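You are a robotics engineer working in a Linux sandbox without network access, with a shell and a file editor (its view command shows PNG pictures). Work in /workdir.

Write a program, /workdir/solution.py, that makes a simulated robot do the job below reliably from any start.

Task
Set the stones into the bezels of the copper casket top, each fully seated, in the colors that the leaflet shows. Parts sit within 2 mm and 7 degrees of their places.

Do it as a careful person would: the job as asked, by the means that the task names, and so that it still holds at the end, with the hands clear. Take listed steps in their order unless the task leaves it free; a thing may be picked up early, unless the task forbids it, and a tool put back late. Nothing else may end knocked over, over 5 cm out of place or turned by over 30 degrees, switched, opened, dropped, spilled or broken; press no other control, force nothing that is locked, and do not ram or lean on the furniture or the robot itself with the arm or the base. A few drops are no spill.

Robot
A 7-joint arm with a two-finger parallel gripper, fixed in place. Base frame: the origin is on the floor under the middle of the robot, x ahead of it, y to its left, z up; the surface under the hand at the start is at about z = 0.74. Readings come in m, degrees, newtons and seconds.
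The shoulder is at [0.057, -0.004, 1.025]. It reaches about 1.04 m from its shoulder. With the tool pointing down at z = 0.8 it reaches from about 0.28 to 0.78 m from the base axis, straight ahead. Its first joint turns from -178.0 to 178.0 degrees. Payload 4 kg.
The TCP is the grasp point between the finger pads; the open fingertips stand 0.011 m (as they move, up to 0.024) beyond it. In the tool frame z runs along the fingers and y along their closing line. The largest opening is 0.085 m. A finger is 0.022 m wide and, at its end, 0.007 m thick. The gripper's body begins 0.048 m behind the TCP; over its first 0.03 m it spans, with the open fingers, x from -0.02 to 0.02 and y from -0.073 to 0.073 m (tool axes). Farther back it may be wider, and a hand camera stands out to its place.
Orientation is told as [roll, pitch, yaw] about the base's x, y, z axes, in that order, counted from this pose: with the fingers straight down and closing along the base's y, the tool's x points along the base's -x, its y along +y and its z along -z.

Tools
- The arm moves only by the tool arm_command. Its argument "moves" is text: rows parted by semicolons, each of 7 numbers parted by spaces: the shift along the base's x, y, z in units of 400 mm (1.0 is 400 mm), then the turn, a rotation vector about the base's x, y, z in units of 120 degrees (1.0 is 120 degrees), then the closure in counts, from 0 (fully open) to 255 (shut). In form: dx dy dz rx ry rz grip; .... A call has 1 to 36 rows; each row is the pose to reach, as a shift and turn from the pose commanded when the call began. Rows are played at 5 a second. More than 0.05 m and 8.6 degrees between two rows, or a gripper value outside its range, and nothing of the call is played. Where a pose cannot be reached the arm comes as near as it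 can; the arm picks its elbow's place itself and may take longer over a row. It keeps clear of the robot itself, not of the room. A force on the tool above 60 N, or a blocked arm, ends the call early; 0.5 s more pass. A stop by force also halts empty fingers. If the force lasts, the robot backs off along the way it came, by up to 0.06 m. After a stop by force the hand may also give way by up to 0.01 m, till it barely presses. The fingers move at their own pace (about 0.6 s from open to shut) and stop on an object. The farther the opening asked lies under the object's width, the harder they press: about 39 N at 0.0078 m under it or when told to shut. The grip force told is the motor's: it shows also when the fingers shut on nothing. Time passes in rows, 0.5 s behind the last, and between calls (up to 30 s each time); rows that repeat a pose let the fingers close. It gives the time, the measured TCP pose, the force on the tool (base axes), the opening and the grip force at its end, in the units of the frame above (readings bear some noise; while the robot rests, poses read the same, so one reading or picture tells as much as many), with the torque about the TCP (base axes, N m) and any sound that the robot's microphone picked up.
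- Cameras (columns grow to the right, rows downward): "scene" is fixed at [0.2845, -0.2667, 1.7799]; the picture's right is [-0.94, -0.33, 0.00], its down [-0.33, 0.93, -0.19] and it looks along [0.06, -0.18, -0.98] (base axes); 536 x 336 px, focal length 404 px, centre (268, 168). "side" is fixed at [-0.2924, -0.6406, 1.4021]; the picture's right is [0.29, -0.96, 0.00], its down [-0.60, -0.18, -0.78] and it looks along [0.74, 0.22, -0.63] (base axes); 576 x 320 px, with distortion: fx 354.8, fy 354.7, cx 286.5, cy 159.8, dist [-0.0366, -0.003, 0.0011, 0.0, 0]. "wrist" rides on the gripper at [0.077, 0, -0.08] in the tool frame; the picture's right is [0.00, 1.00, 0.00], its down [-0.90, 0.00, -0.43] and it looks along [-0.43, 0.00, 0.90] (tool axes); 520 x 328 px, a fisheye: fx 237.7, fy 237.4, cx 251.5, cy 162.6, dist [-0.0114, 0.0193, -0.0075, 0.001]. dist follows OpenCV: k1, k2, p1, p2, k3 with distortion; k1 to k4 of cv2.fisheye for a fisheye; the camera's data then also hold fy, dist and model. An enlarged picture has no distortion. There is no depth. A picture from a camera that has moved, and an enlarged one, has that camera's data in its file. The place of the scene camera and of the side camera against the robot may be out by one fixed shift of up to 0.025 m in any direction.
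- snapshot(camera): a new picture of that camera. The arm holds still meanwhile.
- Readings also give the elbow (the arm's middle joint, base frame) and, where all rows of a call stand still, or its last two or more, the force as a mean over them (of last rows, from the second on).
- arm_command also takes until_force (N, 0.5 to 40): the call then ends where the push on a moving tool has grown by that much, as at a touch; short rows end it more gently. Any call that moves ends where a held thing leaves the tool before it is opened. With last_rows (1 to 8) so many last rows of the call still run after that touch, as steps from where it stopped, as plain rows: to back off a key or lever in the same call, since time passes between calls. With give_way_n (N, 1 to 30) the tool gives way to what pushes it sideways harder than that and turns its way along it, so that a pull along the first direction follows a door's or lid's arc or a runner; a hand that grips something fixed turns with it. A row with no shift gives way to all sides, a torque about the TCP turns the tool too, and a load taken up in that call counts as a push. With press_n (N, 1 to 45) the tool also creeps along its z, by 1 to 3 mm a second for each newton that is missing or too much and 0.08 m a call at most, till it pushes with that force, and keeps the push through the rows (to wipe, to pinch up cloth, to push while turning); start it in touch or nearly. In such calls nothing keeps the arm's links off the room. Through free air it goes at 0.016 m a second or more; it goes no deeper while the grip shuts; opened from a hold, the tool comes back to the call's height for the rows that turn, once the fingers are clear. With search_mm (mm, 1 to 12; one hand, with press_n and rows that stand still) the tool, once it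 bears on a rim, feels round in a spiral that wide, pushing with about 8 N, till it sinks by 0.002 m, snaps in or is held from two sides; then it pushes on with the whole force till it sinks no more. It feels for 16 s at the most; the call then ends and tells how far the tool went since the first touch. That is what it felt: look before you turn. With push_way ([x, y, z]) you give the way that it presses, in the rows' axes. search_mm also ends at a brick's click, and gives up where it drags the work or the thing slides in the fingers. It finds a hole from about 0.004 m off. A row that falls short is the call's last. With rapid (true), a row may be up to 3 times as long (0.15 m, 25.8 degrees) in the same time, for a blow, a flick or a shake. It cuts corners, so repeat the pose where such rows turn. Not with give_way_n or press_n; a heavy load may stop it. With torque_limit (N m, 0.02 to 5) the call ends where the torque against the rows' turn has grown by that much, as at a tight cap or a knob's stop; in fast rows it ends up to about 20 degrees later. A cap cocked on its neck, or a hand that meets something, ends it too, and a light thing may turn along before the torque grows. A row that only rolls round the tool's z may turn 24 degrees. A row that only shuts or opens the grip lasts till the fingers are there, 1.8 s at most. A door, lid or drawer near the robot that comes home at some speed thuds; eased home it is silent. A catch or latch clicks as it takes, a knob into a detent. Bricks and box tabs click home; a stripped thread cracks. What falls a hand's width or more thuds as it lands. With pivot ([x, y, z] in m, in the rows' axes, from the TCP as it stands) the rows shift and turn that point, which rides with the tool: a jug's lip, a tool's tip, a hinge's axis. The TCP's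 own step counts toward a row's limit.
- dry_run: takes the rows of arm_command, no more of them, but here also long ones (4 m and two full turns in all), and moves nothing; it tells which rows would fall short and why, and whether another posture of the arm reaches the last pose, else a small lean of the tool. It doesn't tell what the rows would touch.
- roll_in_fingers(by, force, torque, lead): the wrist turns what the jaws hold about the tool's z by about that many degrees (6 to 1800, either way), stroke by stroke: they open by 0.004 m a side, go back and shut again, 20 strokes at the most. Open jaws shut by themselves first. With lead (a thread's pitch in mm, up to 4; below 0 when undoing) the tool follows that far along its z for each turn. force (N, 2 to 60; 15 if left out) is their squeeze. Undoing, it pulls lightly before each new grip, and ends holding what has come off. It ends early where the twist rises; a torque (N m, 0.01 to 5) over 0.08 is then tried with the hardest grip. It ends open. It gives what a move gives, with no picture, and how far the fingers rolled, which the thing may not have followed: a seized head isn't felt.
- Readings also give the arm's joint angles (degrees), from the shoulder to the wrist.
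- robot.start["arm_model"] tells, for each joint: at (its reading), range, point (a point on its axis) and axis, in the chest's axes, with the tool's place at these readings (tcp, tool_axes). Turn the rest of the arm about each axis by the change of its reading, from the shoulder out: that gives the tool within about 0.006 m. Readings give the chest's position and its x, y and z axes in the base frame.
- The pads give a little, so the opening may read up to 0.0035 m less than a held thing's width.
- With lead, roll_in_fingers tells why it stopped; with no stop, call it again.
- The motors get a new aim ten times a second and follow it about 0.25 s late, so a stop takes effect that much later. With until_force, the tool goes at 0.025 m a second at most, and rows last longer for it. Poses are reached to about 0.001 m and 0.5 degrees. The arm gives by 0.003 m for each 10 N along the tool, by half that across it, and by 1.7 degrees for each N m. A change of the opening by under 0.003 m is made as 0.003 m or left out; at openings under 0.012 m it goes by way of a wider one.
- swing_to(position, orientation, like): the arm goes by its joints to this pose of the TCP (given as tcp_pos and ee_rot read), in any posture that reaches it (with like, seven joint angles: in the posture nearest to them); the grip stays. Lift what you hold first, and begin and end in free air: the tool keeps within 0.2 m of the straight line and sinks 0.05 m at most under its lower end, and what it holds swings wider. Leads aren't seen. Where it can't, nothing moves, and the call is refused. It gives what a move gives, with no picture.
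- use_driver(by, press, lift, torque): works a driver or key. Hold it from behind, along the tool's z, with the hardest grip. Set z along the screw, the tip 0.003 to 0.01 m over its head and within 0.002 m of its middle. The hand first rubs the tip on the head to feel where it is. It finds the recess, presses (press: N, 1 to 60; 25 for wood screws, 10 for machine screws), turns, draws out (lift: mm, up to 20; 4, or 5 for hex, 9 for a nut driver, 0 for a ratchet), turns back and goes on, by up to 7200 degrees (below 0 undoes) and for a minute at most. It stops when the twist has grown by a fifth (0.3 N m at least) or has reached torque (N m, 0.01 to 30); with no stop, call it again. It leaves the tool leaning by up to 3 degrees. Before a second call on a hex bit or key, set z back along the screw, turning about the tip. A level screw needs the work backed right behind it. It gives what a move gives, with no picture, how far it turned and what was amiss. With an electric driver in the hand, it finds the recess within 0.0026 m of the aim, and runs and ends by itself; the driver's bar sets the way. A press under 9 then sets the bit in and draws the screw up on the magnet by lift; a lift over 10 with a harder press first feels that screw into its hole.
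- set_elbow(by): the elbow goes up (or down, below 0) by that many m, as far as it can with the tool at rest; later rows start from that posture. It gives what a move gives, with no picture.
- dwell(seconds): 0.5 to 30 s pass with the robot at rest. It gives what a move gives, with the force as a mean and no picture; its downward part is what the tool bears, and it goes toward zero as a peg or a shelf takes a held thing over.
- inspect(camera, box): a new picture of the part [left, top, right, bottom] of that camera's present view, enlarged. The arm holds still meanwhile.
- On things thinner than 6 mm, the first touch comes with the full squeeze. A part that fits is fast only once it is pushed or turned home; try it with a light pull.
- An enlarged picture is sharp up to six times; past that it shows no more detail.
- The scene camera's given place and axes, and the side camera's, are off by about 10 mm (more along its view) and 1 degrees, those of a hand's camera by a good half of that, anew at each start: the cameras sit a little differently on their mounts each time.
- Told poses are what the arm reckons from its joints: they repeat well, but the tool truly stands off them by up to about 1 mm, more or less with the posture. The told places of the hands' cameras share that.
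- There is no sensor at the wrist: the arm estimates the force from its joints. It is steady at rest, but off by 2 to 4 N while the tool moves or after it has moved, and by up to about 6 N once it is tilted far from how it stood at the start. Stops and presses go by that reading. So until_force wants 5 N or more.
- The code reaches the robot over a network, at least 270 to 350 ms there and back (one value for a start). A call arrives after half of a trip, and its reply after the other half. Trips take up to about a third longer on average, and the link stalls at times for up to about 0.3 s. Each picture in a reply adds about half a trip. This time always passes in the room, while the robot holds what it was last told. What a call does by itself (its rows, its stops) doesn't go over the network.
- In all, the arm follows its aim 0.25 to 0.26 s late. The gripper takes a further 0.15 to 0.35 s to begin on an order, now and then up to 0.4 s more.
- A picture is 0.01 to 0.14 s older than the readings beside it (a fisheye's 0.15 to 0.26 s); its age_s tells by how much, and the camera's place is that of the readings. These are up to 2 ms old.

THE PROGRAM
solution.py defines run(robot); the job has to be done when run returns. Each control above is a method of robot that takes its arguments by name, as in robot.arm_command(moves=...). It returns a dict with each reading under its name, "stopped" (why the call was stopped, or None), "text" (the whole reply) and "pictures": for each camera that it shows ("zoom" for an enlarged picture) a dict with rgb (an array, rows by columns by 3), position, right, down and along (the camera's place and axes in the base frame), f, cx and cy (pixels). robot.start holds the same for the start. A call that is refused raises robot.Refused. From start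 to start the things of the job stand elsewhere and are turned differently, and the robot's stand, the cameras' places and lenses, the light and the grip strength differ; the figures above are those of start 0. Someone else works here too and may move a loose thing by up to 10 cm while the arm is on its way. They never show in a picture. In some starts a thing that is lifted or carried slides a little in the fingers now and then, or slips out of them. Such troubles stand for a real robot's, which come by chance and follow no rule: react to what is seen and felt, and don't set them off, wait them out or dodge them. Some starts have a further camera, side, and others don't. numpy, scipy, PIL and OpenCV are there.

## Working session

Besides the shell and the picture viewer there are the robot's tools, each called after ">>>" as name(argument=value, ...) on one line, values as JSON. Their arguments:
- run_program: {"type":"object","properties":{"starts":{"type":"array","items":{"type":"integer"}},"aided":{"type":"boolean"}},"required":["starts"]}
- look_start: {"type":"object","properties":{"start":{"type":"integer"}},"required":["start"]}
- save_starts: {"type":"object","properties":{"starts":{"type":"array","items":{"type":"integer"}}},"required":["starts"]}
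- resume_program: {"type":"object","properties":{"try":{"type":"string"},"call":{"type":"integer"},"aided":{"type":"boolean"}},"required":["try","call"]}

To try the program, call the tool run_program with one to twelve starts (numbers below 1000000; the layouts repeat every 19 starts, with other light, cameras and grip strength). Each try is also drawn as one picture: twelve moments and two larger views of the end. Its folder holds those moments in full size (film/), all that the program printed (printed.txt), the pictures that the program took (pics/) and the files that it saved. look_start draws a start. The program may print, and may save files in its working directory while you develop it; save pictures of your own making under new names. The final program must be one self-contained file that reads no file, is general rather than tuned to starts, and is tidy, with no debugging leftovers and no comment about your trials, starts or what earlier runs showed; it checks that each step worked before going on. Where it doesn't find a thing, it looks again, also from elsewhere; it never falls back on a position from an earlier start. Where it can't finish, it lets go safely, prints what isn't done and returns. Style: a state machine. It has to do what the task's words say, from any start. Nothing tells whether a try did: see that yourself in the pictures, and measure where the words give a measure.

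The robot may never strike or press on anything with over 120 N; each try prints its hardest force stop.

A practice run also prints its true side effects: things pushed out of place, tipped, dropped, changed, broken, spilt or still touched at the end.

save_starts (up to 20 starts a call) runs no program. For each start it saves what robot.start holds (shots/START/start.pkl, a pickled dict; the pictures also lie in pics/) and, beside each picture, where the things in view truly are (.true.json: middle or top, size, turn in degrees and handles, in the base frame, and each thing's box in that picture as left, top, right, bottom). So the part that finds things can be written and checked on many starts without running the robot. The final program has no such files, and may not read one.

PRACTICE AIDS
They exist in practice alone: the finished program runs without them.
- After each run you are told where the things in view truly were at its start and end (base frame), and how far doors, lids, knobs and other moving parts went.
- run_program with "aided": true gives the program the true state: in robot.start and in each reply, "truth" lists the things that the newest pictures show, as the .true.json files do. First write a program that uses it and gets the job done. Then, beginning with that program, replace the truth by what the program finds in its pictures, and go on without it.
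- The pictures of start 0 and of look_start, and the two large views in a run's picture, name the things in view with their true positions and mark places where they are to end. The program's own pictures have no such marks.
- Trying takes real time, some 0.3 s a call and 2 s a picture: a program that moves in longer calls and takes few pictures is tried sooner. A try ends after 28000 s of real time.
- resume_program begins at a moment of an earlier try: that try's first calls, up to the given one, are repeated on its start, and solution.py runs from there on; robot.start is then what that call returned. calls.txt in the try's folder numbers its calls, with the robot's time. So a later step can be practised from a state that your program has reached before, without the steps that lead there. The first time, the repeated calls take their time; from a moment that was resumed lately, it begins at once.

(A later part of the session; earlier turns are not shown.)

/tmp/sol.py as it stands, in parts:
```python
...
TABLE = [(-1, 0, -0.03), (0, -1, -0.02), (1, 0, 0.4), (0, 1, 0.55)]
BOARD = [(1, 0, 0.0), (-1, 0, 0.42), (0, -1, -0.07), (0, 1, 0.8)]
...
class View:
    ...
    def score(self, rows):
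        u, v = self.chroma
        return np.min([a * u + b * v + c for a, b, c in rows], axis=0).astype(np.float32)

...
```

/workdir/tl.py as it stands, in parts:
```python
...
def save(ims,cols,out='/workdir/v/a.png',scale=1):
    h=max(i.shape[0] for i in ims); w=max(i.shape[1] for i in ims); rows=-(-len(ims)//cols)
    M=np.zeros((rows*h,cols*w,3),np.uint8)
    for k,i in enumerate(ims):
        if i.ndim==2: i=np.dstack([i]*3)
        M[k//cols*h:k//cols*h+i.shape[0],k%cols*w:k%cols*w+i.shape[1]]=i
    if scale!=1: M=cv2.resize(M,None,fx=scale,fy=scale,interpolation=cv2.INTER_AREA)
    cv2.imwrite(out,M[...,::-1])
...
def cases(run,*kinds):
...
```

```bash
cd /workdir && cat src/p4_scene.py && ls runs/016_start23 && ls runs/016_start23/pics | head -30
```

```text
# ---------------------------------------------------------------- the work place

class Relief:
    """A height map around a point."""
    CELL, CELLS = 1.25 * MM, 1000

    def __init__(self, middle, heights):
        self.middle = middle
        self.corner = middle[:2] - self.CELL * (self.CELLS - 1) / 2
        self.heights = np.broadcast_to(np.float32(heights), (self.CELLS, self.CELLS)).copy()

    def points(self, z):
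        x, y = np.meshgrid(*(self.corner[:, None] + self.CELL * np.arange(self.CELLS)))
        return np.dstack([x, y, np.full_like(x, z)])

    def add(self, outline, z):
        """Stands a prism of height z on a convex outline."""
        cells = (outline[:, :2] - self.corner) / self.CELL
        left, top = np.clip(cells.min(0), 0, self.CELLS - 1).astype(int)
        right, bottom = np.clip(cells.max(0) + 2, 1, self.CELLS).astype(int)
        part = self.heights[top:bottom, left:right]
        polygon = cv2.convexHull(np.int32((cells - [left, top]) * 16))
        np.maximum(part, z, out=part, where=cv2.fillConvexPoly(np.zeros(part.shape, np.uint8), polygon, 1, shift=4) > 0)

    def grown(self, by):
        """The same with everything wider, or (below 0) narrower."""
        return Relief(self.middle, (cv2.dilate if by > 0 else cv2.erode)(self.heights, disc(abs(by) / self.CELL)))

    def under(self, points):
        cells = np.clip((points[..., :2] - self.corner) / self.CELL + 0.5, 0, self.CELLS - 1).astype(np.intp)
        return self.heights[cells[..., 1], cells[..., 0]]

    def gap(self, points):
        """How far a set of points (or each of a stack of sets) stays above everything."""
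        return (points[..., 2] - self.under(points)).min(-1)


@dataclass(eq=False)
class Thing:
    """A loose stone. One that the leaflet has no use for has no colour."""
    colour: str
    centre: np.ndarray
    outline: np.ndarray
    doubt: float

    @property
    def solid(self):
        return prism(self.outline, self.centre[2] - 9 * MM, self.centre[2] + 12 * MM)


class Scene:
    """What is known of the table and of all that is on it."""
    LOOSE_HEIGHT = 24 * MM

    def __init__(self):
        self.casket, self.leaflet, self.bezels = None, None, casket_bezels()
        self.top, self.boards, self.things = None, [], []
        self.spots, self.spot_room = np.zeros((0, 3)), np.zeros(0)

    @property
    def table(self):
        return self.casket.p[2] - RIM_HEIGHT

    def seat(self, bezel):
        return self.casket @ bezel.seat

    def on_casket(self, point):
        return (np.abs(self.casket.local(point)[:2]) < CASKET_OUTLINE[0, :2]).all()

    def on_table(self, point):
        return cv2.pointPolygonTest(self.top, tuple(point[:2] / MM), True) > -15

    def casket_solid(self):
        return prism(self.casket.place(CASKET_OUTLINE * 1.04), self.table, self.casket.p[2])

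    def set_stones(self, colour=None):
        return [self.seat(b).place(b.shape.vertices) for b in self.bezels if b.filled and colour in (None, b.colour)]

    def look_alikes(self, stone):
        """The other stones of a stone's colour, as solids."""
        return self.set_stones(stone.colour) + [t.solid for t in self.things if t.colour == stone.colour and t is not stone]

    def behind_leaflet(self, distance):
        """The leaflet's foot line, a little lengthened and moved back by a distance."""
        along = unit(self.leaflet[1] - self.leaflet[0])
        return self.leaflet + np.outer([-0.012, 0.012], along) + distance * np.cross(UP, along)

    def leaflet_solid(self):
        top = self.behind_leaflet(LEAFLET_HEIGHT * np.tan(np.radians(LEAFLET_LEAN))) + UP * LEAFLET_HEIGHT
        corners = np.vstack([self.behind_leaflet(0.0), self.behind_leaflet(0.16), top])
        return np.linspace(corners[:, None], corners[None], 8).reshape(-1, 3)

    def ground(self):
        """What a stone can lie on."""
        relief = Relief(self.casket.p, self.table)
        for board in self.boards:
            relief.add(board, self.table + BOARD_HEIGHT)
        for outline in (CASKET_OUTLINE, CLASP_OUTLINE):
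            relief.add(self.casket.place(outline), self.casket.p[2] - BEZEL_DEPTH)
        return relief

    def obstacles(self, but=None):
        relief = self.ground()
        for thing in self.things:
            if thing is not but:
                relief.add(thing.outline, thing.centre[2] - STONE_HEIGHT / 2 + self.LOOSE_HEIGHT)
        for bezel in self.bezels:
            relief.add(self.casket.place(bezel.rim[0]), self.casket.p[2])
        for stone in self.set_stones():
            relief.add(stone, stone[:, 2].max())
        if self.leaflet is not None:
            for height in np.linspace(0.02, LEAFLET_HEIGHT + 0.02, 16):
                front = (height - 0.035) * np.tan(np.radians(LEAFLET_LEAN))
                relief.add(np.vstack([self.behind_leaflet(front), self.behind_leaflet(0.17)]), self.table + height)
        return relief

    def unseen(self, view):
        """The pixels in which the table is hidden by the hand or the leaflet."""
        return view.hand | view.cover([] if self.leaflet is None else [self.leaflet_solid()], 2)

    def map_table(self, views):
        """Finds the boards and the bare spots of the table, each place from the view most nearly above it."""
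        grid = Relief(self.casket.p, 0.0)
        points = grid.points(self.table + BOARD_HEIGHT)
        slant, kinds = np.full(points.shape[:2], np.inf), np.zeros(points.shape[:2] + (2,), np.float32)
        for view in views:
            pixels = view.project(points)
            away = np.linalg.norm((points - view.pose.p)[..., :2], axis=-1)
            better = (away < slant) & view.inside(pixels, 1) & (sample(np.float32(self.unseen(view)), pixels) == 0)
            board = np.where(view.cover([self.casket_solid()]), -1, view.score(BOARD)).astype(np.float32)
            slant[better], kinds[better] = away[better], sample(np.dstack([view.score(TABLE), board]), pixels)[better]
        bare = opened(kinds[..., 0] <= 0, 3 * MM / grid.CELL) == 0
        top = np.vstack(regions(opened(bare, 0.015 / grid.CELL), (0.15 / grid.CELL) ** 2) or [np.zeros((1, 2))])
        self.top, self.boards = np.float32((grid.corner + hull_of(top) * grid.CELL) / MM), []
        for contour in regions(opened(kinds[..., 1] > 0, 4 * MM / grid.CELL), 0.5 * (BOARD_SIDE / grid.CELL) ** 2):
            middle, sides, angle = fit_rectangle(contour)
            pose, sides = flat_pose(*(grid.corner + middle * grid.CELL), 0.0, angle), sides * grid.CELL
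            if sides.max() < 1.4 * BOARD_SIDE and self.on_table(pose.p):
                sides[np.abs(sides - BOARD_SIDE) < 0.012] = BOARD_SIDE
                self.boards.append(pose.place(rectangle(*sides / 2)))
        room = cv2.distanceTransform(np.uint8(bare), cv2.DIST_L2, 3)[::28, ::28] * grid.CELL
        self.spots, self.spot_room = points[::28, ::28][room > 0.05], room[room > 0.05]

    def _blobs(self, view, hidden):
        """(colour, contour) of everything in a picture that may be a stone."""
        pixel = view.pixel_size(view.hit(view.centre, self.table))
        masks = {colour: (view.score(rows) > 0) & ~view.cover(self.set_stones(colour), 1 + 1.5 * MM / pixel)
                 for colour, rows in COLOURS.items()}
        masks["yellow"] &= ~view.cover([prism(self.casket.place(CLASP_OUTLINE), self.table, self.casket.p[2])])
        # Black and white stones are less warm than the boards, and less green than the table.
        u, v = view.chroma
        tops = [outline + UP * (self.table + BOARD_HEIGHT) for outline in self.boards]
        board = view.cover(tops) & (view.score(BOARD) > 0) & ~hidden
        warmth = np.median(v[board]) if board.sum() > 2000 else -0.13
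        masks[""] = ((v > warmth + 0.033) & (np.abs(u - 0.05) < 0.09) & ~view.cover([self.casket_solid()])
                     & ~widened(np.any(list(masks.values()), axis=0), 1.5 * MM / pixel))
        return [(colour, contour) for colour, mask in masks.items()
                for contour in regions(opened(mask & ~hidden, (1.0 if colour else 2.5) * MM / pixel), 20)
                if colour or abs(contrast(view, contour, MM / pixel)) > 0.14]

    def observe(self, view, held=()):
        """Brings the list of loose things up to date with a picture."""
        hidden = self.unseen(view) | view.cover(held, 12)
        edge = widened(hidden | ~np.pad(np.ones(view.size[::-1] - 2, bool), 1), 2)
        ground, blobs = self.ground(), self._blobs(view, hidden)

        def gone(thing):
            if not view.inside(view.project(thing.solid)).all() or (view.cover([thing.solid]) & edge).any():
                return False
            pixel, near = tuple(view.project(thing.centre)), -5 * MM / view.pixel_size(thing.centre)
            return not any(colour == thing.colour and cv2.pointPolygonTest(contour, pixel, True) > near
                           for colour, contour in blobs)

        self.things = [thing for thing in self.things if not gone(thing)]
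        for colour, contour in blobs:
            if not edge[contour[:, 1], contour[:, 0]].any():
                self._note(view, ground, colour, hull_of(contour))

    def _note(self, view, ground, colour, hull):
        z = self.table + BOARD_HEIGHT + STONE_HEIGHT / 2
        for _ in range(2):
            z = float(ground.under(view.hit(centroid(hull), z))) + STONE_HEIGHT / 2
        centre, outline = view.hit(centroid(hull), z), view.hit(hull, z)
        slant, area = angle_between(view.pose.p - centre, UP), area_of(outline[:, :2] / MM)
        if slant > 55 or not (120 if colour else 90) < area < 2200 or not self.on_table(centre):
            return
        pixel = view.pixel_size(centre)
        outline = outline + unit(outline - centre) * (0.7 * pixel + (0 if colour else 2.5 * MM))
        seen = Thing(colour, centre, outline, 6 * MM * np.tan(np.radians(slant)) + 1.5 * pixel)
        known = [thing for thing in self.things if thing.colour == colour and cv2.pointPolygonTest(
            np.float32(outline[:, :2] / MM), tuple(thing.centre[:2] / MM), True) > -4]
        if not known:
            self.things.append(seen)
        elif len(known) == 1:
            moved = np.linalg.norm(known[0].centre - centre) > 2 * MM + seen.doubt
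            if moved or seen.doubt < known[0].doubt:
                vars(known[0]).update(vars(seen))

    def track(self, view, held=()):
        """The casket's pose as this picture shows it, which is also noted; None if it isn't where it was."""
        hidden = view.hand | view.cover([*self.set_stones(), *held], 1.5 * MM / view.pixel_size(self.casket.p))
        pose = track_casket(view, self.bezels, self.casket, hidden)
        if pose is not None:
            self.casket = pose.raised(self.casket.p[2] - pose.p[2])
        return pose

    def seat_error(self, view, bezel):
        """How far the outline of a bezel's stone lies from that of a seated one."""
        stone = self.seat(bezel).place(bezel.shape.vertices)
        others = [solid for solid in self.set_stones() if not np.allclose(solid[0], stone[0])]
        seen = silhouette(view, bezel.colour, stone.mean(0), 0.008, others)
        if seen is None:
            return np.inf
        # The rim hides the stone's foot, and mirrors its colour.
        least = np.c_[stone[:, :2], np.maximum(stone[:, 2], self.casket.p[2] + MM)]
        most = np.vstack([least, self.casket.place(bezel.rim[0])])
        return np.percentile(np.maximum(-seen.excess(least), seen.excess(most)), 90)

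    def resting_fit(self, thing, shape, silhouettes):
        """The pose of a stone that best agrees with its silhouettes and with lying on something.
        Also gives the lead of that pose over the best one with another side up."""
        low, high = self.ground().grown(-2.5 * MM), self.obstacles(but=thing).grown(2.5 * MM)
        fitter, fits = StoneFitter(shape, silhouettes), []
        for fit in fitter.search():
            points = fit.pose.place(shape.skin)
            sunk, afloat = low.gap(points), high.gap(points)
            drop, unsteady = min(sunk, 0) + max(afloat, 0), False
            if sunk - afloat < 0.5 * MM:
                fit = self._laid_down(fitter, fit.pose.raised(-drop))
                unsteady = 12 < angle_between(fit.pose.R[:, 2], UP) < 70
            fits.append(Fit(fit.pose, fit.cost + min(abs(drop) / (3 * MM), 3) ** 2 + unsteady))
        best = min(fits, key=lambda fit: fit.cost)
        rivals = [fit.cost for fit in fits if angle_between(fit.pose.R[:, 2], best.pose.R[:, 2]) > 25]
        return best, min(rivals, default=np.inf) - best.cost

    @staticmethod
    def _laid_down(fitter, pose):
        """Refits a stone that lies on level ground, at the height of that ground."""
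        points, up = pose.place(fitter.shape.vertices), pose.R[:, 2]
        if angle_between(up, UP) > 12:
            return fitter.adjust(pose, (50, 50, 0.3), (20, 20, 50))
        flat = Pose(turn(swing(up, UP)) @ pose.R, np.r_[pose.point(fitter.shape.middle)[:2], points[:, 2].min()])
        return fitter.adjust(flat, (50, 50, 0.05), (0.05, 0.05, 50))

calls.txt
film
film.png
log.txt
pics
printed.txt
rec.pkl
solution.py
000_scene.json
000_scene.png
000_side.json
000_side.png
000_wrist.json
000_wrist.png
005_zoom.json
005_zoom.png
007_zoom.json
007_zoom.png
008_zoom.json
008_zoom.png
010_zoom.json
010_zoom.png
012_zoom.json
012_zoom.png
013_zoom.json
013_zoom.png
016_zoom.json
016_zoom.png
019_zoom.json
019_zoom.png
023_zoom.json
023_zoom.png
027_zoom.json
027_zoom.png
029_zoom.json
029_zoom.png
032_zoom.json
032_zoom.png
```

```bash
cd /workdir && cat src/p2_vision.py
```

```text
# ---------------------------------------------------------------- pictures

# A pixel has a colour where a*u + b*v + c > 0 for all its rows; u = log(R/G), v = log(B/G).
COLOURS = {
    "yellow": [(0, -1, -0.62), (-1, -1, -0.27), (1, -1, -0.62)],
    "purple": [(0.4, 1, -0.22), (1, -0.15, 0), (-0.3, 1, 0)],
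    "green": [(-0.8, -0.5, -0.40), (-1, 0.1, 0)],
    "blue": [(-0.3, 1, -0.20), (-1, 0.25, 0.05)],
    "red": [(1, 0.8, -0.45), (0.35, -1, 0)],
}
COPPER = [(1, -1, -0.62), (-0.3, -1, -0.05), (1, 0.5, -0.1)]
TABLE = [(-1, 0, -0.03), (0, -1, -0.02), (1, 0, 0.4), (0, 1, 0.55)]
BOARD = [(1, 0, 0.0), (-1, 0, 0.42), (0, -1, -0.07), (0, 1, 0.8)]
PAPER = [(1, 0, 0.05), (-1, 0, 0.16), (0, 1, 0.19), (0, -1, 0.09)]


class View:
    """A picture with its camera. mount corrects the told place of the camera."""

    def __init__(self, picture, mount=None):
        self.rgb, self.f = picture["rgb"], picture["f"]
        self.centre = np.array([picture["cx"], picture["cy"]]) - 0.5
        axes = np.array([picture["right"], picture["down"], picture["along"]], float).T
        self.told = Pose(Rotation.from_matrix(axes).as_matrix(), np.array(picture["position"], float))
        self.pose = self.told if mount is None else self.told @ mount
        self.size = np.array(self.rgb.shape[1::-1])
        self.hand = np.zeros(self.rgb.shape[:2], bool)

    @cached_property
    def smooth(self):
        return cv2.GaussianBlur(self.rgb.astype(np.float32), (0, 0), 0.7)

    @cached_property
    def chroma(self):
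        logs = np.log(self.smooth + 8)
        return logs[..., 0] - logs[..., 1], logs[..., 2] - logs[..., 1]

    def score(self, rows):
        u, v = self.chroma
        return np.min([a * u + b * v + c for a, b, c in rows], axis=0).astype(np.float32)

    def project(self, points):
        q = self.pose.local(points)
        return q[..., :2] / np.maximum(q[..., 2:], 1e-3) * self.f + self.centre

    def rays(self, pixels):
        flat = (pixels - self.centre) / self.f
        return np.concatenate([flat, np.ones_like(flat[..., :1])], axis=-1) @ self.pose.R.T

    def hit(self, pixels, z):
        """Where the pixels' rays meet the level plane z."""
        rays = self.rays(pixels)
        return self.pose.p + rays * (z - self.pose.p[2]) / np.minimum(rays[..., 2:], -1e-3)

    def inside(self, pixels, border=0):
        return ((pixels >= border) & (pixels <= self.size - 1 - border)).all(-1)

    def pixel_size(self, point):
        return max(self.pose.local(point)[2], 0.01) / self.f

    def cover(self, solids, grow=0):
        """A mask of the pixels that these convex solids (point sets) cover."""
        mask = np.zeros(self.rgb.shape[:2], np.uint8)
        for points in solids:
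            points = points[self.pose.local(points)[:, 2] > 0.02]
            if len(points) > 2:
                hull = cv2.convexHull(np.rint(self.project(points)).astype(np.int32))
                cv2.fillConvexPoly(mask, hull, 1)
        return widened(mask, grow)


def disc(radius):
    side = 2 * int(np.ceil(radius)) + 1
    return cv2.getStructuringElement(cv2.MORPH_ELLIPSE, (side, side))


def opened(mask, radius):
    return cv2.morphologyEx(np.uint8(mask), cv2.MORPH_OPEN, disc(radius))


def widened(mask, radius):
    return cv2.dilate(np.uint8(mask), disc(radius)) > 0


def sample(image, pixels):
    grid = np.float32(pixels).reshape(-1, pixels.shape[-2], 2)
    values = cv2.remap(image, grid, None, cv2.INTER_LINEAR, borderMode=cv2.BORDER_REPLICATE)
    return values.reshape(pixels.shape[:-1] + image.shape[2:])


def regions(mask, least):
    """The outer contours of a mask's regions of at least that many pixels."""
    contours, _ = cv2.findContours(np.uint8(mask), cv2.RETR_EXTERNAL, cv2.CHAIN_APPROX_NONE)
    return [c[:, 0] for c in contours if cv2.contourArea(c) >= least]


def hull_of(points):
    return cv2.convexHull(np.float32(points))[:, 0].astype(float)


def area_of(polygon):
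    return cv2.contourArea(np.float32(polygon))


def contrast(view, contour, margin):
    """The log of how much brighter a region is than a ring some margins (pixels) around it."""
    region = cv2.fillPoly(np.zeros(view.rgb.shape[:2], np.uint8), [contour], 1) > 0
    ring = widened(region, 4 * margin) & ~widened(region, 1.5 * margin)
    inner, outer = (np.percentile(view.smooth[part].mean(1), 75) + 8 for part in (region, ring if ring.any() else region))
    return np.log(inner / outer)


def fit_rectangle(contour):
    """The middle, the sides and the heading of the rectangle that most of a contour follows."""
    def misses(x):
        return (np.abs((contour - x[:2]) @ yaw(x[4])[:2, :2]) - x[2:4] / 2).max(1)

    x = np.hstack(cv2.minAreaRect(contour))
    for loss in ("soft_l1", "cauchy"):
        x = least_squares(misses, x, loss=loss).x
    return x[:2], x[2:4], x[4]


# ---------------------------------------------------------------- the casket

def copper_plates(view, least=40):
    """Each copper region of a picture, as its hull and the hulls of its holes."""
    zoom = 2
    score = cv2.resize(view.score(COPPER), None, fx=zoom, fy=zoom, interpolation=cv2.INTER_LINEAR)
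    contours, tree = cv2.findContours(np.uint8(score > 0), cv2.RETR_CCOMP, cv2.CHAIN_APPROX_NONE)
    plates = {}
    for contour, (_, _, _, parent) in zip(contours, tree[0] if contours else []):
        if parent >= 0 and cv2.contourArea(contour) > least * zoom ** 2:
            plates.setdefault(parent, []).append(contour)

    def outline(contour):
        return (hull_of(contour[:, 0]) + 0.5) / zoom - 0.5

    return [(outline(contours[k]), [outline(h) for h in holes]) for k, holes in plates.items()]


def align(model, seen):
    """The level pose that lays the model's points best on the seen ones."""
    a, b = model - model.mean(0), seen - seen.mean(0)
    R = yaw(np.degrees(np.arctan2(np.cross(a, b)[:, 2].sum(), (a * b)[:, :2].sum())))
    return Pose(R, seen.mean(0) - R @ model.mean(0))


def match_casket(view, bezels, z):
    """The casket's rough pose from the holes in the copper, with (bezel, hole) pairs; or None."""
    holes = [h for _, found in copper_plates(view) for h in found]
    prints = [view.hit(h, z)[:, :2] / MM for h in holes]
    keep = [k for k, p in enumerate(prints) if 350 < area_of(p) < 1500]
    if len(keep) < 7:
        return None
    seen = np.array([[*centroid(prints[k]) * MM, z] for k in keep])
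    model = np.array([b.centroid for b in bezels])

    def misses(pose):
        return np.linalg.norm(pose.place(model)[..., None, :] - seen, axis=-1)

    angles = np.repeat(np.arange(0.0, 360.0, 3.0), 3 * len(seen))
    anchors = np.tile(np.repeat(model[:3], len(seen), axis=0), (120, 1))
    trials = Pose(yaw(angles), np.tile(seen, (360, 1))) @ Pose(np.eye(3), -anchors)
    pose = trials[np.minimum(misses(trials).min(-1), 0.012).sum(-1).argmin()]
    for _ in range(3):
        miss = misses(pose)
        near = np.flatnonzero(miss.min(1) < 0.009)
        if len(near) < 7 or (near < 6).sum() < 4:
            return None
        pose = align(model[near], seen[miss[near].argmin(1)])
    return pose, [(bezels[k], holes[keep[miss[k].argmin()]]) for k in near]


def calibrate(sightings, casket, height_doubt):
    """The hand camera's mount, the casket's pose and the misfit, from (view, matches) of several sides."""
    def unpack(x):
        return Pose(turn(x[3:6]), x[:3] * MM), flat_pose(*(casket.p + x[6:9] * MM), heading(casket.R[:, 0]) + x[9])

    def residuals(x):
        mount, pose = unpack(x)
        out = [x[:3] / 8, x[3:6] / 0.5, x[8:9] * MM / height_doubt]
        for view, matches in sightings:
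            view.pose = view.told @ mount
            for bezel, hole in matches:
                # A hole takes in some of the rim's wall, so it seems to lie a little under the rim's top.
                rim = pose.local(view.hit(hole, pose.p[2] - 1.0 * MM))[:, :2] / MM
                out.append(polygon_middle(rim) - bezel.centroid[:2] / MM)
        return np.concatenate(out)

    fit = least_squares(residuals, np.zeros(10), loss="soft_l1")
    return *unpack(fit.x), np.median(np.abs(fit.fun[7:])) * MM


def polygon_middle(polygon):
    following = np.roll(polygon, -1, axis=0)
    areas = polygon[:, 0] * following[:, 1] - polygon[:, 1] * following[:, 0]
    return ((polygon + following) * areas[:, None]).sum(0) / (3 * areas.sum())


def track_casket(view, bezels, casket, hidden, reach=3 * MM):
    """Fits the casket's pose to the outer edges of its rims; None if too few of them fit."""
    points, normals = (np.vstack(rows) for rows in zip(*(b.rim for b in bezels)))
    u, v = view.chroma
    warmth, hidden, pose = u - v, np.float32(hidden), casket
    for span in (reach, 1.5 * MM, 1.2 * MM):
        steps = np.linspace(-span - MM, span + MM, 41)
        pixels = view.project(pose.place(points[:, None] + normals[:, None] * steps[:, None]))
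        profile = sample(warmth, pixels)
        rise = np.gradient(profile, axis=1)
        width = int(np.ceil(0.8 * MM / (steps[1] - steps[0])))
        inner, outer = np.roll(profile, width, axis=1), np.roll(profile, -width, axis=1)
        usable = (np.abs(inner) < 0.5) & (outer > 0.65) & (outer - inner > 0.4) & (np.abs(steps) <= span)
        usable &= view.inside(pixels, 4) & (sample(hidden, pixels) == 0)
        found = np.flatnonzero(usable.any(1))
        if len(found) < 18:
            return None
        peak = np.where(usable, rise, -1).argmax(1)[found]
        window = np.clip(peak[:, None] + np.arange(-width, width + 1), 0, len(steps) - 1)
        weights = np.maximum(rise[found[:, None], window], 1e-6) ** 2
        edges = (pixels[found[:, None], window] * weights[..., None]).sum(1) / weights.sum(1)[:, None]
        pivot = view.hit(edges, casket.p[2]).mean(0)

        def moved(x):
            R = yaw(x[3])
            return Pose(R, pivot - R @ pivot + x[:3] * MM) @ casket

        def residuals(x):
            trial = moved(x)
            off = ((trial.local(view.hit(edges, trial.p[2])) - points[found]) * normals[found]).sum(1)
            return np.r_[(off / MM - x[4]) / 0.15, np.tile([x[2] / 0.7, x[3] / 0.45], 8), x[4] / 0.1]

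        fit = least_squares(residuals, np.zeros(5), loss="cauchy" if span < reach else "soft_l1")
        pose = moved(fit.x)
    good = np.abs(fit.fun[:len(found)]) < 3
    ways = normals[found[good]][:, :2]
    if good.mean() < 0.6 or good.sum() < 17 or np.linalg.eigvalsh(ways.T @ ways)[0] < 5:
        return None
    return pose


# ---------------------------------------------------------------- the leaflet

def read_panel(view, plate, bezels):
    """The bezels' colours if this copper region is a drawing of the finished top, else None."""
    within = cv2.fillConvexPoly(np.zeros(view.rgb.shape[:2], np.uint8), np.int32(plate), 1) > 0
    spots = [(colour, contour) for colour, rows in COLOURS.items()
             for contour in regions(opened(within & (view.score(rows) > 0), 1), area_of(plate) / 500)]
    if not len(bezels) <= len(spots) <= len(bezels) + 4:
        return None
    seen = np.float32([centroid(contour) for _, contour in spots])
    sizes = np.array([area_of(contour) for _, contour in spots])
    model = np.float32([b.centroid[:2] for b in bezels])

    def corners(points):
        return np.float32(max(combinations(hull_of(points), 4), key=area_of))

    # A picture's rows run downward, so its corners come in the opposite order.
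    for steps in range(4):
        unwarp = cv2.getPerspectiveTransform(np.roll(corners(seen)[::-1], steps, axis=0), corners(model))
        miss = np.linalg.norm(model[:, None] - cv2.perspectiveTransform(seen[None], unwarp)[0], axis=-1)
        if miss.min(1).max() < 0.009:
            return [spots[k][0] for k in (sizes * (miss < 0.009)).argmax(1)]
    return None


def leaflet_foot(view, panel, table, casket):
    """The two ends of the edge that the sheet around a panel stands on, left first; or None."""
    for contour in regions(opened((view.score(PAPER) > 0) & ~view.hand, 1), 2000):
        sheet = cv2.convexHull(contour)
        if cv2.pointPolygonTest(sheet, tuple(view.project(panel)), False) < 0:
            continue
        corners = cv2.approxPolyDP(sheet, 6, True)[:, 0].astype(float)
        for ends in np.stack([corners, np.roll(corners, 1, axis=0)], axis=1):
            left, right = view.hit(ends, table)
            facing = angle_between(np.cross(UP, right - left), ((left + right) / 2 - casket) * [1, 1, 0])
            if facing < 45 and 0.25 < np.linalg.norm(right - left) < 0.6 and view.inside(ends, 3).all():
                return np.array([left, right])
    return None


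# ---------------------------------------------------------------- a stone's pose

@dataclass(eq=False)
class Silhouette:
    """Planes through a camera that touch a stone: normals @ x <= offsets for all of the stone."""
    normals: np.ndarray
    offsets: np.ndarray
    sight: np.ndarray

    def excess(self, points):
        """How far each of the planes stands off a set of points."""
        return self.offsets - (self.normals @ points.T).max(1)


def silhouette(view, colour, near, within, alike=()):
    """The silhouette of the stone of that colour that shows nearest to a point; or None.
    It leaves out the edges at solids of the same colour, and at the fingers, which mirror the stone."""
    pixel = view.pixel_size(near)
    hidden = widened(view.hand | view.cover(alike), 0.8 * MM / pixel)
    score = view.score(COLOURS[colour])
    solid = opened((score > 0) & ~hidden, 0.6 * MM / pixel)
    hulls = [hull_of(c) for c in regions(solid, 110 * (MM / pixel) ** 2)]
    away = [np.linalg.norm(centroid(h) - view.project(near)) * pixel for h in hulls]
    if not hulls or min(away) > within:
        return None
    hull = hulls[int(np.argmin(away))]
    if not view.inside(hull, 2).all():
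        return None
    core = cv2.fillConvexPoly(np.zeros_like(solid), np.int32(hull), 1)
    apart = cv2.distanceTransform(1 - core, cv2.DIST_L2, 3) * pixel
    if colour == "green":
        lead = view.score(COLOURS[colour][:1])
        lowered = np.clip(np.percentile(lead[(apart > 2 * MM) & (apart < 4 * MM)], 98) + 0.13, -0.2, 0)
        score = np.minimum(lead - lowered, view.score(COLOURS[colour][1:]) + 0.1)
    score = np.where((apart < 2 * MM) & ~hidden, score, -1).astype(np.float32)
    left, top, width, height = cv2.boundingRect(np.uint8(apart < 2.5 * MM))
    zoom = 3
    fine = cv2.resize(score[top:top + height, left:left + width], None, fx=zoom, fy=zoom)
    fine = opened(fine > 0, 0.4 * MM / pixel * zoom)
    edge = (max(regions(fine, 0), key=area_of) + 0.5) / zoom - 0.5 + [left, top]
    ways = level(np.arange(0.0, 360.0, 6.0))[:, :2]
    extents = (edge - view.centre) / view.f @ ways.T
    free = sample(np.float32(widened(hidden, 2)), edge[extents.argmax(0)]) == 0
    normals = unit(np.c_[ways, -extents.max(0)][free]) @ view.pose.R.T
    return Silhouette(normals, normals @ view.pose.p, unit(near - view.pose.p)) if free.sum() >= 10 else None


@dataclass(eq=False)
class Fit:
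    pose: Pose
    cost: float


@dataclass(eq=False)
class Belief:
    pose: Pose
    firmness: np.ndarray


class StoneFitter:
    """Finds the pose at which a shape touches the planes of some silhouettes."""
    NOISE = 0.15 * MM

    def __init__(self, shape, silhouettes):
        self.shape = shape
        self.normals = np.vstack([s.normals for s in silhouettes])
        self.offsets = np.concatenate([s.offsets for s in silhouettes])
        # Each picture may be shifted a little against the others, and its edges a little wide.
        slack, row = np.zeros((len(self.normals), 3 * len(silhouettes))), 0
        for k, s in enumerate(silhouettes):
            across = np.linalg.svd(s.sight[None])[2][1:].T
            rows = slice(row, row + len(s.normals))
            slack[rows, 3 * k:3 * k + 3] = np.c_[s.normals @ across * 0.25 * MM, np.full(len(s.normals), 0.04 * MM)]
            row = rows.stop
        self.linear = np.c_[self.normals * MM, slack] / self.NOISE
        self.prior = np.diag(np.r_[np.full(3, 1e-6), np.ones(slack.shape[1])])
        self.solver = np.linalg.solve(self.linear.T @ self.linear + self.prior, self.linear.T)

    def search(self, keep=10):
        """The best fits over all orientations, best first."""
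        k = np.arange(320)
        rise = 1 - (2 * k + 1) / len(k)
        ups = np.vstack([UP, np.sqrt(1 - rise ** 2)[:, None] * level(137.508 * k) + rise[:, None] * UP])
        spins = np.arange(0.0, 360.0 / len(self.shape.turns), 15.0 if self.shape is ROUND else 10.0)
        trials = (turn(swing(UP, ups))[:, None] @ yaw(spins)).reshape(-1, 3, 3)
        gaps = (self.offsets - self.shape.support(self.normals @ trials)) / self.NOISE
        left = gaps - gaps @ self.solver.T @ self.linear.T
        cost = np.minimum(np.abs(left), 8).mean(1)
        fits = []
        for _ in range(keep):
            R = trials[cost.argmin()]
            fits.append(self.refine(R))
            cost[self.shape.mismatch(trials, R) < 28] = np.inf
        return sorted(fits, key=lambda fit: fit.cost)

    def refine(self, R, belief=None):
        """The best fit near an orientation, drawn toward a belief if there is one."""
        x = self.solver @ ((self.offsets - self.shape.support(self.normals @ R)) / self.NOISE)
        count = len(x)
        pulled = np.r_[0:3, count:count + 3]
        for softness in np.geomspace(4, 1, 12):
            corners = self.shape.vertices @ R.T
            touching = corners[(self.normals @ corners.T).argmax(1)]
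            left = (self.offsets - (self.normals * touching).sum(1)) / self.NOISE - self.linear @ x
            # Faces seen at a grazing angle mirror their surroundings, so a silhouette may fall short.
            scale = np.where(left < 0, 1.0, 1.5) * softness
            weights = 1 / (1 + (left / scale) ** 2)
            J = np.c_[self.linear, np.radians(np.cross(touching, self.normals)) / self.NOISE]
            A, b = (J.T * weights) @ J, (J.T * weights) @ left
            A[:count, :count] += self.prior
            b[:count] -= self.prior @ x
            A[count:, count:] += 0.02 * np.eye(3)
            if belief is not None:
                A[np.ix_(pulled, pulled)] += belief.firmness
                b[pulled] += belief.firmness @ np.r_[belief.pose.p / MM - x[:3], turn_vector(belief.pose.R @ R.T)]
            step = np.linalg.solve(A, b)
            x, R = x + step[:count], turn(step[count:]) @ R
        cost = (scale ** 2 * np.log1p((left / scale) ** 2)).sum() + x[3:] @ x[3:]
        return Fit(Pose(R, x[:3] * MM), cost / len(left))

    def adjust(self, pose, shift_doubt, turn_doubt, axes=ORIGIN.R):
        """The best fit near a pose that is known to so many mm along and degrees about these axes."""
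        weights = np.kron(np.eye(2), axes) / np.r_[shift_doubt, turn_doubt]
        return self.refine(pose.R, Belief(pose, weights @ weights.T))



def held_fit(shape, seen, expected, tool):
    """The pose of a held stone: close to where it was taken, unless its silhouette shows that it slid."""
    fitter = StoneFitter(shape, [seen])
    fit = fitter.adjust(expected, (0.55, 0.3, 0.1), (0.1, 0.2, 0.5), tool)
    if np.percentile(seen.excess(expected.place(shape.vertices)), 85) > 2.3 * MM:
        fit = fitter.adjust(expected, (0.6, 0.25, 4), (0.1, 1.5, 0.6), tool)
    return fit
```

```bash
cd /workdir && cat tl.py && cat src/dev.py && cat replay.py && head -30 runs/016_start23/log.txt | cut -c1-200 && head -40 runs/016_start23/calls.txt | cut -c1-120
```

```text
import pickle,glob,json,sys,time,os
src=''.join(open(f).read() for f in sorted(glob.glob('/workdir/src/p[0-9]_*.py')))
open('/tmp/sol.py','w').write(src); exec(compile(src,'/tmp/sol.py','exec'))
np.set_printoptions(suppress=True,precision=3,linewidth=200)
class Fake:
    def __init__(s,start): s.start=start
def load(d):
    L=pickle.load(open(f'/workdir/runs/{d}/rec.pkl','rb')); return L
def truths(L):
    seen={}
    for r in L:
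        if isinstance(r[2],dict):
            for t in r[2].get('truth',[]): seen[tuple(t['centre'])]=t
    return list(seen.values())
def save(ims,cols,out='/workdir/v/a.png',scale=1):
    h=max(i.shape[0] for i in ims); w=max(i.shape[1] for i in ims); rows=-(-len(ims)//cols)
    M=np.zeros((rows*h,cols*w,3),np.uint8)
    for k,i in enumerate(ims):
        if i.ndim==2: i=np.dstack([i]*3)
        M[k//cols*h:k//cols*h+i.shape[0],k%cols*w:k%cols*w+i.shape[1]]=i
    if scale!=1: M=cv2.resize(M,None,fx=scale,fy=scale,interpolation=cv2.INTER_AREA)
    cv2.imwrite(out,M[...,::-1])
MOUNT={0:([1.67,-.23,12.53],[.07,.42,-.04]),4:([2.87,-4.19,-6.63],[-.06,-.14,-.06]),13:([-.82,4.76,6.73],[.06,.19,-.08]),16:([-.21,4.85,-2.91],[.22,.02,0])}
SH={'yellow':ROUND,'purple':TEARDROP,'green':LEAF,'red':SQUARE,'blue':SQUARE}
def cases(run,*kinds):
    start,C=pickle.load(open(f'/workdir/cases/{run}.pkl','rb'))
    for c in C:
        if kinds and c['kind'] not in kinds: continue
        j=Job(Fake(start)); a,sc=j.arm,j.scene; a.reading=c['reading']; a.mount=Pose(*c['mount']); sc.casket=c['casket'] and Pose(*c['casket'])
        for b,(col,f) in zip(sc.bezels,c['bez']): b.colour,b.filled=col,f
        sc.boards,sc.leaflet=c['boards'],c['leaflet']; sc.things=[Thing(*t) for t in c['things']]; sc.spots,sc.spot_room=c['spots']; sc.top=c.get('top',np.float32([[-2e3,-2e3],[2e3,-2e3],[2e3,2e3],[-2e3,2e3]]))
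        j.stone=sc.things[c['stone']] if c['stone'] is not None else Thing(c['colour'],np.zeros(3),None,0); j.shape=SH.get(c['colour'])
        j.held=c['held'] and Pose(*c['held']); a.holding=j.held is not None; j.stone_pose=c['stone_pose'] and Pose(*c['stone_pose'])
        v=View(c['pic'],a.mount); v.hand=v.cover(a.solids(),2)
        yield c,j,v
def bright(v): return np.uint8(255*(v.rgb/255.)**0.6)
def draw(im,v,pts,col=(0,255,0),k=1):
    h=hull_of(v.project(pts)); cv2.polylines(im,[np.int32(((h+.5)*k-.5)*16)],True,col,1,cv2.LINE_AA,4)
def near_truth(c,X):
    T=[t for t in c['truth'] if 'cabochon' in t['name'] and 'board' not in t['name']]
    return min(T,key=lambda t:np.linalg.norm(t['centre']-X)) if T else None
def contour(im,v,col,k=2):
    cs,_=cv2.findContours(np.uint8(cv2.resize(v.score(COLOURS[col]),None,fx=k,fy=k)>0),cv2.RETR_EXTERNAL,cv2.CHAIN_APPROX_NONE); cv2.drawContours(im,cs,-1,(255,0,255),1)
def crop(im,v,X,k,w,h):
    x,y=(v.project(X)*k).astype(int); im=np.pad(im,((h,h),(w,w),(0,0))); return im[y+h-h//2:y+h+h//2,x+w-w//2:x+w+w//2]
def planes(im,v,s,k=2,col=(255,0,255)):
    """draws the tangent lines' polygon corners"""
    n=s.normals@v.pose.R; a=n[:,:2]/np.linalg.norm(n[:,:2],axis=1,keepdims=True); e=-n[:,2]/np.linalg.norm(n[:,:2],axis=1)
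    for i in range(len(n)):
        j=(i+1)%len(n); h=(i-1)%len(n); pts=[]
        for m in (h,j):
            if angle_between(a[i],a[m])<7: pts.append(np.linalg.solve(a[[i,m]],e[[i,m]])*v.f+v.centre)
        if len(pts)==2: cv2.polylines(im,[np.int32(((np.array(pts)+.5)*k-.5)*16)],False,col,1,cv2.LINE_AA,4)


import pickle as _pickle, time as _time, traceback as _tb
class Recorder:
    def __init__(self, robot):
        self._r, self.start, self.Refused, self.log = robot, robot.start, robot.Refused, [('start', {}, robot.start)]
        self.t, self.truth = 0, robot.start.get('truth', [])
    def __getattr__(self, name):
        f = getattr(self._r, name)
        def call(**kw):
            try: r = f(**kw)
            except self.Refused as e:
                self.log.append((name, kw, str(e))); _say('   REFUSED', name, e); raise
            self.t = r.get('t', self.t); self.truth = r.get('truth', self.truth)
            if name == 'dry_run' and 'would fall short' in r: _say('   dry:', r['text'][:230])
            if name == 'arm_command' and ((r['stopped'] and 'as much as was asked' not in r['stopped']) or 'out of reach' in r['text']): _say('   STOP', r['stopped'], [v for k, v in r.items() if 'reach' in k])
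            self.log.append((name, kw, r)); return r
        return call
    def save(self):
        _pickle.dump(self.log, open('rec.pkl', 'wb'))
_LOG = []; _LIMIT = 1800
def _say(*a): _LOG.append(' '.join(str(x) for x in a))
def _lean(Q): return np.degrees(np.arctan2(-Q.R[2, 0], -Q.R[2, 2]))
def _roll(Q): return np.degrees(np.arcsin(Q.R[2, 1]))
def _truth(job, X):
    T = [t for t in job.arm.robot.truth if 'cabochon' in t['name'] and 'board' not in t['name']]
    if not T: return ''
    t = min(T, key=lambda t: np.linalg.norm(t['centre'] - X)); return 'T[%s d%s yaw %.0f tilt %d]' % (t['name'][:3], ((X - t['centre']) * 1000).round(1), t['yaw'], t['tilt'])
def _wrap(name):
    f = getattr(Job, name)
    def g(self, *a):
        n0 = len(self.arm.robot.log); held0 = self.held
        if self.arm.robot.t > _LIMIT: raise GiveUp('dev time limit')
        try: nxt = f(self, *a)
        except Exception as e:
            _say('%d %.0f %s EXC %r' % (n0, self.arm.robot.t, name, e)); raise
        a, sc = self.arm, self.scene; x = ''
        if name in ('calibrate', 'feel_table') and sc.casket is not None: x = 'mount %s %s casket %s %.1f table %.1f' % (a.mount.p * 1000, turn_vector(a.mount.R), sc.casket.p * 1000, heading(sc.casket.R[:, 0]), sc.table * 1000)
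        if name == 'read_leaflet': x = '%s %s' % (''.join(b.colour[:1] for b in sc.bezels), (sc.leaflet * 1000).round().tolist())
        if name == 'survey': x = '%s boards %d spots %d' % (''.join(sorted(t.colour[:1] or '-' for t in sc.things)), len(sc.boards), len(sc.spots))
        if name == 'choose' and nxt == self.look: x = '%s %s r%.2f setbacks %d' % (self.stone.colour, (self.stone.centre * 1000).round(), a.radius(self.stone.centre), self.setbacks_at(self.stone))
        if name in ('look', 'approach') and nxt in (self.plan, self.grasp):
            P = self.stone_pose; X = P.point(self.shape.middle); x = 'tilt %.0f yaw %.1f %s %s' % (angle_between(P.R[:, 2], UP), heading(P.R[:, 0]), (X * 1000).round(1), _truth(self, X))
        if name == 'plan' and nxt == self.approach:
            p = self.intent; G = self.stone_pose @ p.grasp.tool; H = p.goal @ p.grasp.tool
            x = 'c%.1f w%.0f firm %d pick %.0f,%.0f/%.0f -> %s %.0f,%.0f/%.0f tilt %.0f drop %.1f' % (p.cost, p.grasp.width * 1000, p.grasp.firm, _lean(G), _roll(G), a.spin(G), 'bezel%d' % sc.bezels.index(p.bezel) if p.bezel else 'PUT', _lean(H), _roll(H), a.spin(H), angle_between(p.goal.R[:, 2], UP), (p.goal.place(self.shape.vertices)[:, 2].min() - sc.table) * 1000)
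        if name == 'grasp': x = 'w %.1f f %.0f' % (a.width * 1000, a.reading['grasp_force'])
        if name == 'aim': x = 'dheld %s %s casket %s %.1f' % (((self.held.p - held0.p) * 1000).round(1), turn_vector(self.held.R @ held0.R.T).round(1), (sc.casket.p[:2] * 1000).round(1), heading(sc.casket.R[:, 0]))
        if name == 'insert': x = 'err %s F %s' % (((a.pose.p - self.seat_goal().p) * 1000).round(1), a.reading['ft_force'])
        if name == 'release': x = 'filled %s %s' % (self.intent.bezel.filled, _truth(self, sc.seat(self.intent.bezel).point(self.shape.middle)))
        notes = ' '.join(_NOTES); _NOTES.clear()
        if x or notes or name not in ('carry', 'choose'): _say('%d %.0f %s>%s %s %s' % (n0, a.robot.t, name, getattr(nxt, '__name__', nxt), x, notes))
        return nxt
    g.__name__ = name; setattr(Job, name, g)
for _n in 'find_casket read_leaflet calibrate survey feel_table refind_casket choose look plan approach grasp put_down carry aim insert release press after_slip after_block inspect'.split(): _wrap(_n)
_NOTES = []
def _note(cls, name, fmt):
    f = getattr(cls, name)
    def g(*a, **k):
        r = f(*a, **k); s = fmt(r, a)
        if s: _NOTES.append(s)
        return r
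    setattr(cls, name, g)
_note(Scene, 'resting_fit', lambda r, a: 'fit(%.2f,%.2f)' % (r[0].cost, r[1]))
_note(Scene, 'seat_error', lambda r, a: 'se%.2f' % (r * 1000))
_note(Arm, 'wriggle', lambda r, a: 'WRIGGLE ' + a[0].reading['text'][:300].replace('\n', ' '))
_note(Arm, 'swing_plainly', lambda r, a: 'STRAIGHTEN %s' % a[0].reading['joint angles'])
_hf = held_fit
def held_fit(shape, seen, expected, tool):
    _NOTES.append('out%.2f' % (1000 * np.percentile(seen.excess(expected.place(shape.vertices)), 85))); return _hf(shape, seen, expected, tool)
_note(Scene, 'track', lambda r, a: 'NOTRACK' if r is None else '')
_note(StoneFitter, 'adjust', lambda r, a: 'adj%.2f' % r.cost if len(a[0].linear[0]) == 6 else '')

_run = run
def run(robot):
    np.set_printoptions(suppress=True, linewidth=200, precision=2)
    rec = Recorder(robot); t0 = _time.process_time()
    try: _run(rec)
    except Exception: _say(_tb.format_exc()); print('CRASH'); raise
    finally:
        _say('cpu %.0f' % (_time.process_time() - t0)); rec.save(); open('log.txt', 'w').write('\n'.join(_LOG) + '\n')
"""python3 replay.py RUN : replays a recorded run with its own solution.py, dumps cases to cases/RUN.pkl"""
import sys,pickle,copy,os
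run_dir=sys.argv[1]
src=open(f'/workdir/runs/{run_dir}/solution.py').read().split('import pickle as _pickle')[0]
exec(compile(src,'sol','exec'))
L=pickle.load(open(f'/workdir/runs/{run_dir}/rec.pkl','rb'))
class End(BaseException): pass
class R:
    class Refused(Exception): pass
    def __init__(s): s.start=L[0][2]; s.n=0; s.truth=s.start.get('truth',[]); s.pic=None
    def __getattr__(s,name):
        def f(**k):
            s.n+=1
            if s.n>=len(L): raise End
            assert L[s.n][0]==name,(s.n,name,L[s.n][0])
            r=L[s.n][2]
            if isinstance(r,str): raise s.Refused(r)
            s.truth=r.get('truth',s.truth)
            if name=='inspect': s.pic=r['pictures']['zoom']
            return r
        return f
robot=R(); job=Job(robot); C=[]
P=lambda q: None if q is None else (q.R.copy(),q.p.copy())
def state():
    sc=job.scene
    return dict(n=robot.n,reading={k:v for k,v in job.arm.reading.items() if k not in('pictures','truth')},mount=P(job.arm.mount),casket=P(sc.casket),bez=[(b.colour,b.filled) for b in sc.bezels],boards=copy.deepcopy(sc.boards),leaflet=sc.leaflet,
      things=[(t.colour,t.centre,t.outline,t.doubt) for t in sc.things],stone=next((k for k,t in enumerate(sc.things) if t is job.stone),None),colour=job.stone and job.stone.colour,held=P(job.held) if job.arm.holding else None,stone_pose=P(job.stone_pose),
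      bezel=sc.bezels.index(job.intent.bezel) if job.intent and job.intent.bezel else None,truth=robot.truth,top=getattr(sc,'top',None),spots=(sc.spots,sc.spot_room))
pic0=Arm.picture
def picture(self,t,h):
    v=pic0(self,t,h); C.append(dict(state(),kind=sys._getframe(1).f_code.co_name,pic=robot.pic)); return v
Arm.picture=picture
Job.park=lambda s:None
try: job.run()
except End: pass
os.makedirs('/workdir/cases',exist_ok=True)
pickle.dump((L[0][2],C),open(f'/workdir/cases/{run_dir}.pkl','wb')); print(len(C),'cases')
1 13 find_casket>read_leaflet  STRAIGHTEN [-6.0, 9.8, -2.8, 98.7, 0.6, 46.4, -0.4]
5 18 read_leaflet>calibrate ypppppggggbbrr [[775.0, -437.0, 740.0], [480.0, -726.0, 740.0]] 
12 39 calibrate>survey mount [-6.12  1.67  3.01] [-0.05 -0.32 -0.09] casket [ 482.74 -398.44  765.82] -134.8 table 740.0 
25 52 survey>feel_table bbbggggppppprry boards 0 spots 179 
35 62 feel_table>choose mount [-6.06  1.49  3.16] [-0.07 -0.34 -0.09] casket [ 482.74 -398.44  765.62] -134.8 table 739.8 
37 62 choose>look yellow [ 694. -196.  749.] r0.66 setbacks 0 
37 86 look>plan tilt 116 yaw 79.1 [ 689.6 -194.4  753.6] T[yel d[-1.4  0.6 -3.4] yaw -111 tilt 0] fit(2.64,0.18) fit(2.16,0.06) fit(2.45,0.20) fit(3.48,0.21) fit(2.80,0.63) fit(2.50,0.49) fit(3.58,0.1
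49 86 plan>approach c15.7 w24 firm 1 pick -56,-4/-22 -> PUT 30,-0/77 tilt 30 drop 1.8 
50 92 approach>choose  adj5.47
53 92 choose>look yellow [ 691. -195.  748.] r0.66 setbacks 1 
53 114 look>plan tilt 116 yaw 117.1 [ 693.1 -196.9  752.9] T[yel d[ 2.1 -1.9 -4.1] yaw -111 tilt 0] fit(2.15,0.17) fit(2.66,0.26) fit(3.40,0.13) fit(3.26,0.66) fit(2.07,0.13) fit(3.96,0.37) fit(4.04,0
66 114 plan>approach c21.0 w24 firm 1 pick 3,-0/-3 -> PUT -22,-0/-63 tilt 90 drop 1.1 
67 120 approach>choose  adj5.63
70 120 choose>look yellow [ 691. -196.  748.] r0.66 setbacks 2 
70 143 look>plan tilt 116 yaw 33.8 [ 690.2 -193.6  753.4] T[yel d[-0.8  1.4 -3.6] yaw -111 tilt 0] fit(2.65,0.29) fit(2.08,0.13) fit(2.48,0.15) fit(3.47,0.19) fit(2.83,0.60) fit(2.56,0.34) fit(3.55,0.
82 143 plan>approach c15.2 w24 firm 1 pick 34,-3/118 -> PUT -60,0/-3 tilt 23 drop 1.0 
84 150 approach>grasp tilt 116 yaw 33.8 [ 690.2 -193.6  753.4] T[yel d[-0.8  1.4 -3.6] yaw -111 tilt 0] adj2.41
86 156 grasp>choose w 31.8 f 0 
89 156 choose>look yellow [ 691. -196.  748.] r0.66 setbacks 3 
89 166 look>plan tilt 177 yaw 135.7 [ 691.6 -194.6  749.5] T[yel d[ 0.6  0.4 -7.5] yaw -111 tilt 0] fit(2.56,0.17) fit(1.64,0.61) fit(3.17,0.70) fit(3.19,0.51)
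95 166 plan>approach c22.5 w24 firm 1 pick 28,1/107 -> PUT -60,-0/-3 tilt 90 drop 1.1 
97 172 approach>choose  adj2.27
99 172 choose>look yellow [ 691. -195.  748.] r0.66 setbacks 4 
99 182 look>plan tilt 177 yaw 70.1 [ 691.8 -194.7  749.5] T[yel d[ 0.8  0.3 -7.5] yaw -111 tilt 0] fit(2.43,0.22) fit(1.49,0.69) fit(3.09,0.55) fit(3.08,0.42)
105 182 plan>approach c22.8 w24 firm 1 pick 28,2/116 -> PUT -60,0/-3 tilt 90 drop 1.1 
108 189 approach>choose  adj2.47
110 209 survey>choose -bbbggggppppprry boards 0 spots 182 
124 268 survey>choose -bbbbggggppppprry boards 1 spots 269 
161 328 survey>choose --bbbggggppppprry boards 1 spots 268 
198 328 choose>look purple [ 164. -462.  748.] r0.47 setbacks 0 
1 1.9 s arm_command
2 10.2 s swing_to
3 13.1 s arm_command
4 13.5 s inspect
5 14.8 s arm_command
6 15.1 s inspect
7 15.5 s inspect
8 16.0 s inspect
9 17.8 s arm_command
10 18.1 s inspect
11 18.6 s inspect
12 20.7 s arm_command
13 21.0 s inspect
14 21.5 s dry_run
15 24.7 s arm_command
16 25.0 s inspect
17 25.5 s dry_run
18 28.1 s arm_command
19 28.5 s inspect
20 29.0 s dry_run
21 36.0 s arm_command
22 36.3 s inspect
23 38.6 s arm_command
24 38.9 s inspect
25 42.3 s arm_command
26 42.6 s inspect
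27 44.7 s arm_command
28 45.0 s inspect
29 47.7 s arm_command
30 48.1 s inspect
31 50.1 s arm_command
32 50.5 s inspect
33 52.4 s arm_command
34 52.7 s inspect
35 57.7 s arm_command
36 61.6 s arm_command
37 65.8 s arm_command
38 66.1 s inspect
39 69.8 s arm_command
40 70.1 s inspect
```

View /workdir/runs/016_start23/pics/000_scene.png

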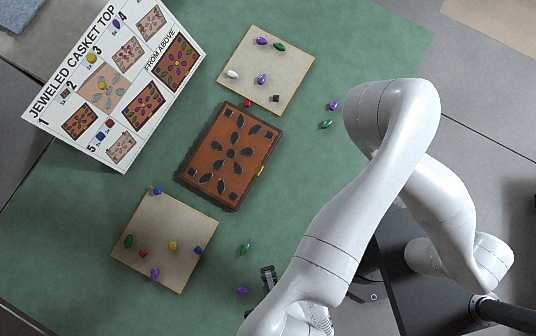

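```bash
cd /workdir && for r in 016_start22 016_start23 016_start27; do python3 replay.py $r; done; cat > t15.py <<'E'
from tl import *
ims=[]
for run in sys.argv[1:]:
    k=0
    for c,j,v in cases(run,'survey'):
        k+=1
        if k>5: break
        if k in (2,4):
            im=v.rgb.copy(); m=v.score(BOARD)>0; t=v.score(TABLE)>0
            o=np.zeros_like(im); o[m]=(255,255,0); o[t]=(0,120,0)
            ims+= [im,o]; print(run,im.shape)
save(ims,4,scale=0.6)
E
python3 t15.py 016_start22 016_start23 016_start27
```

```text
250 cases
357 cases
334 cases
016_start22 (520, 520, 3)
016_start22 (520, 520, 3)
016_start23 (520, 520, 3)
016_start23 (520, 520, 3)
016_start27 (520, 520, 3)
016_start27 (520, 520, 3)
```

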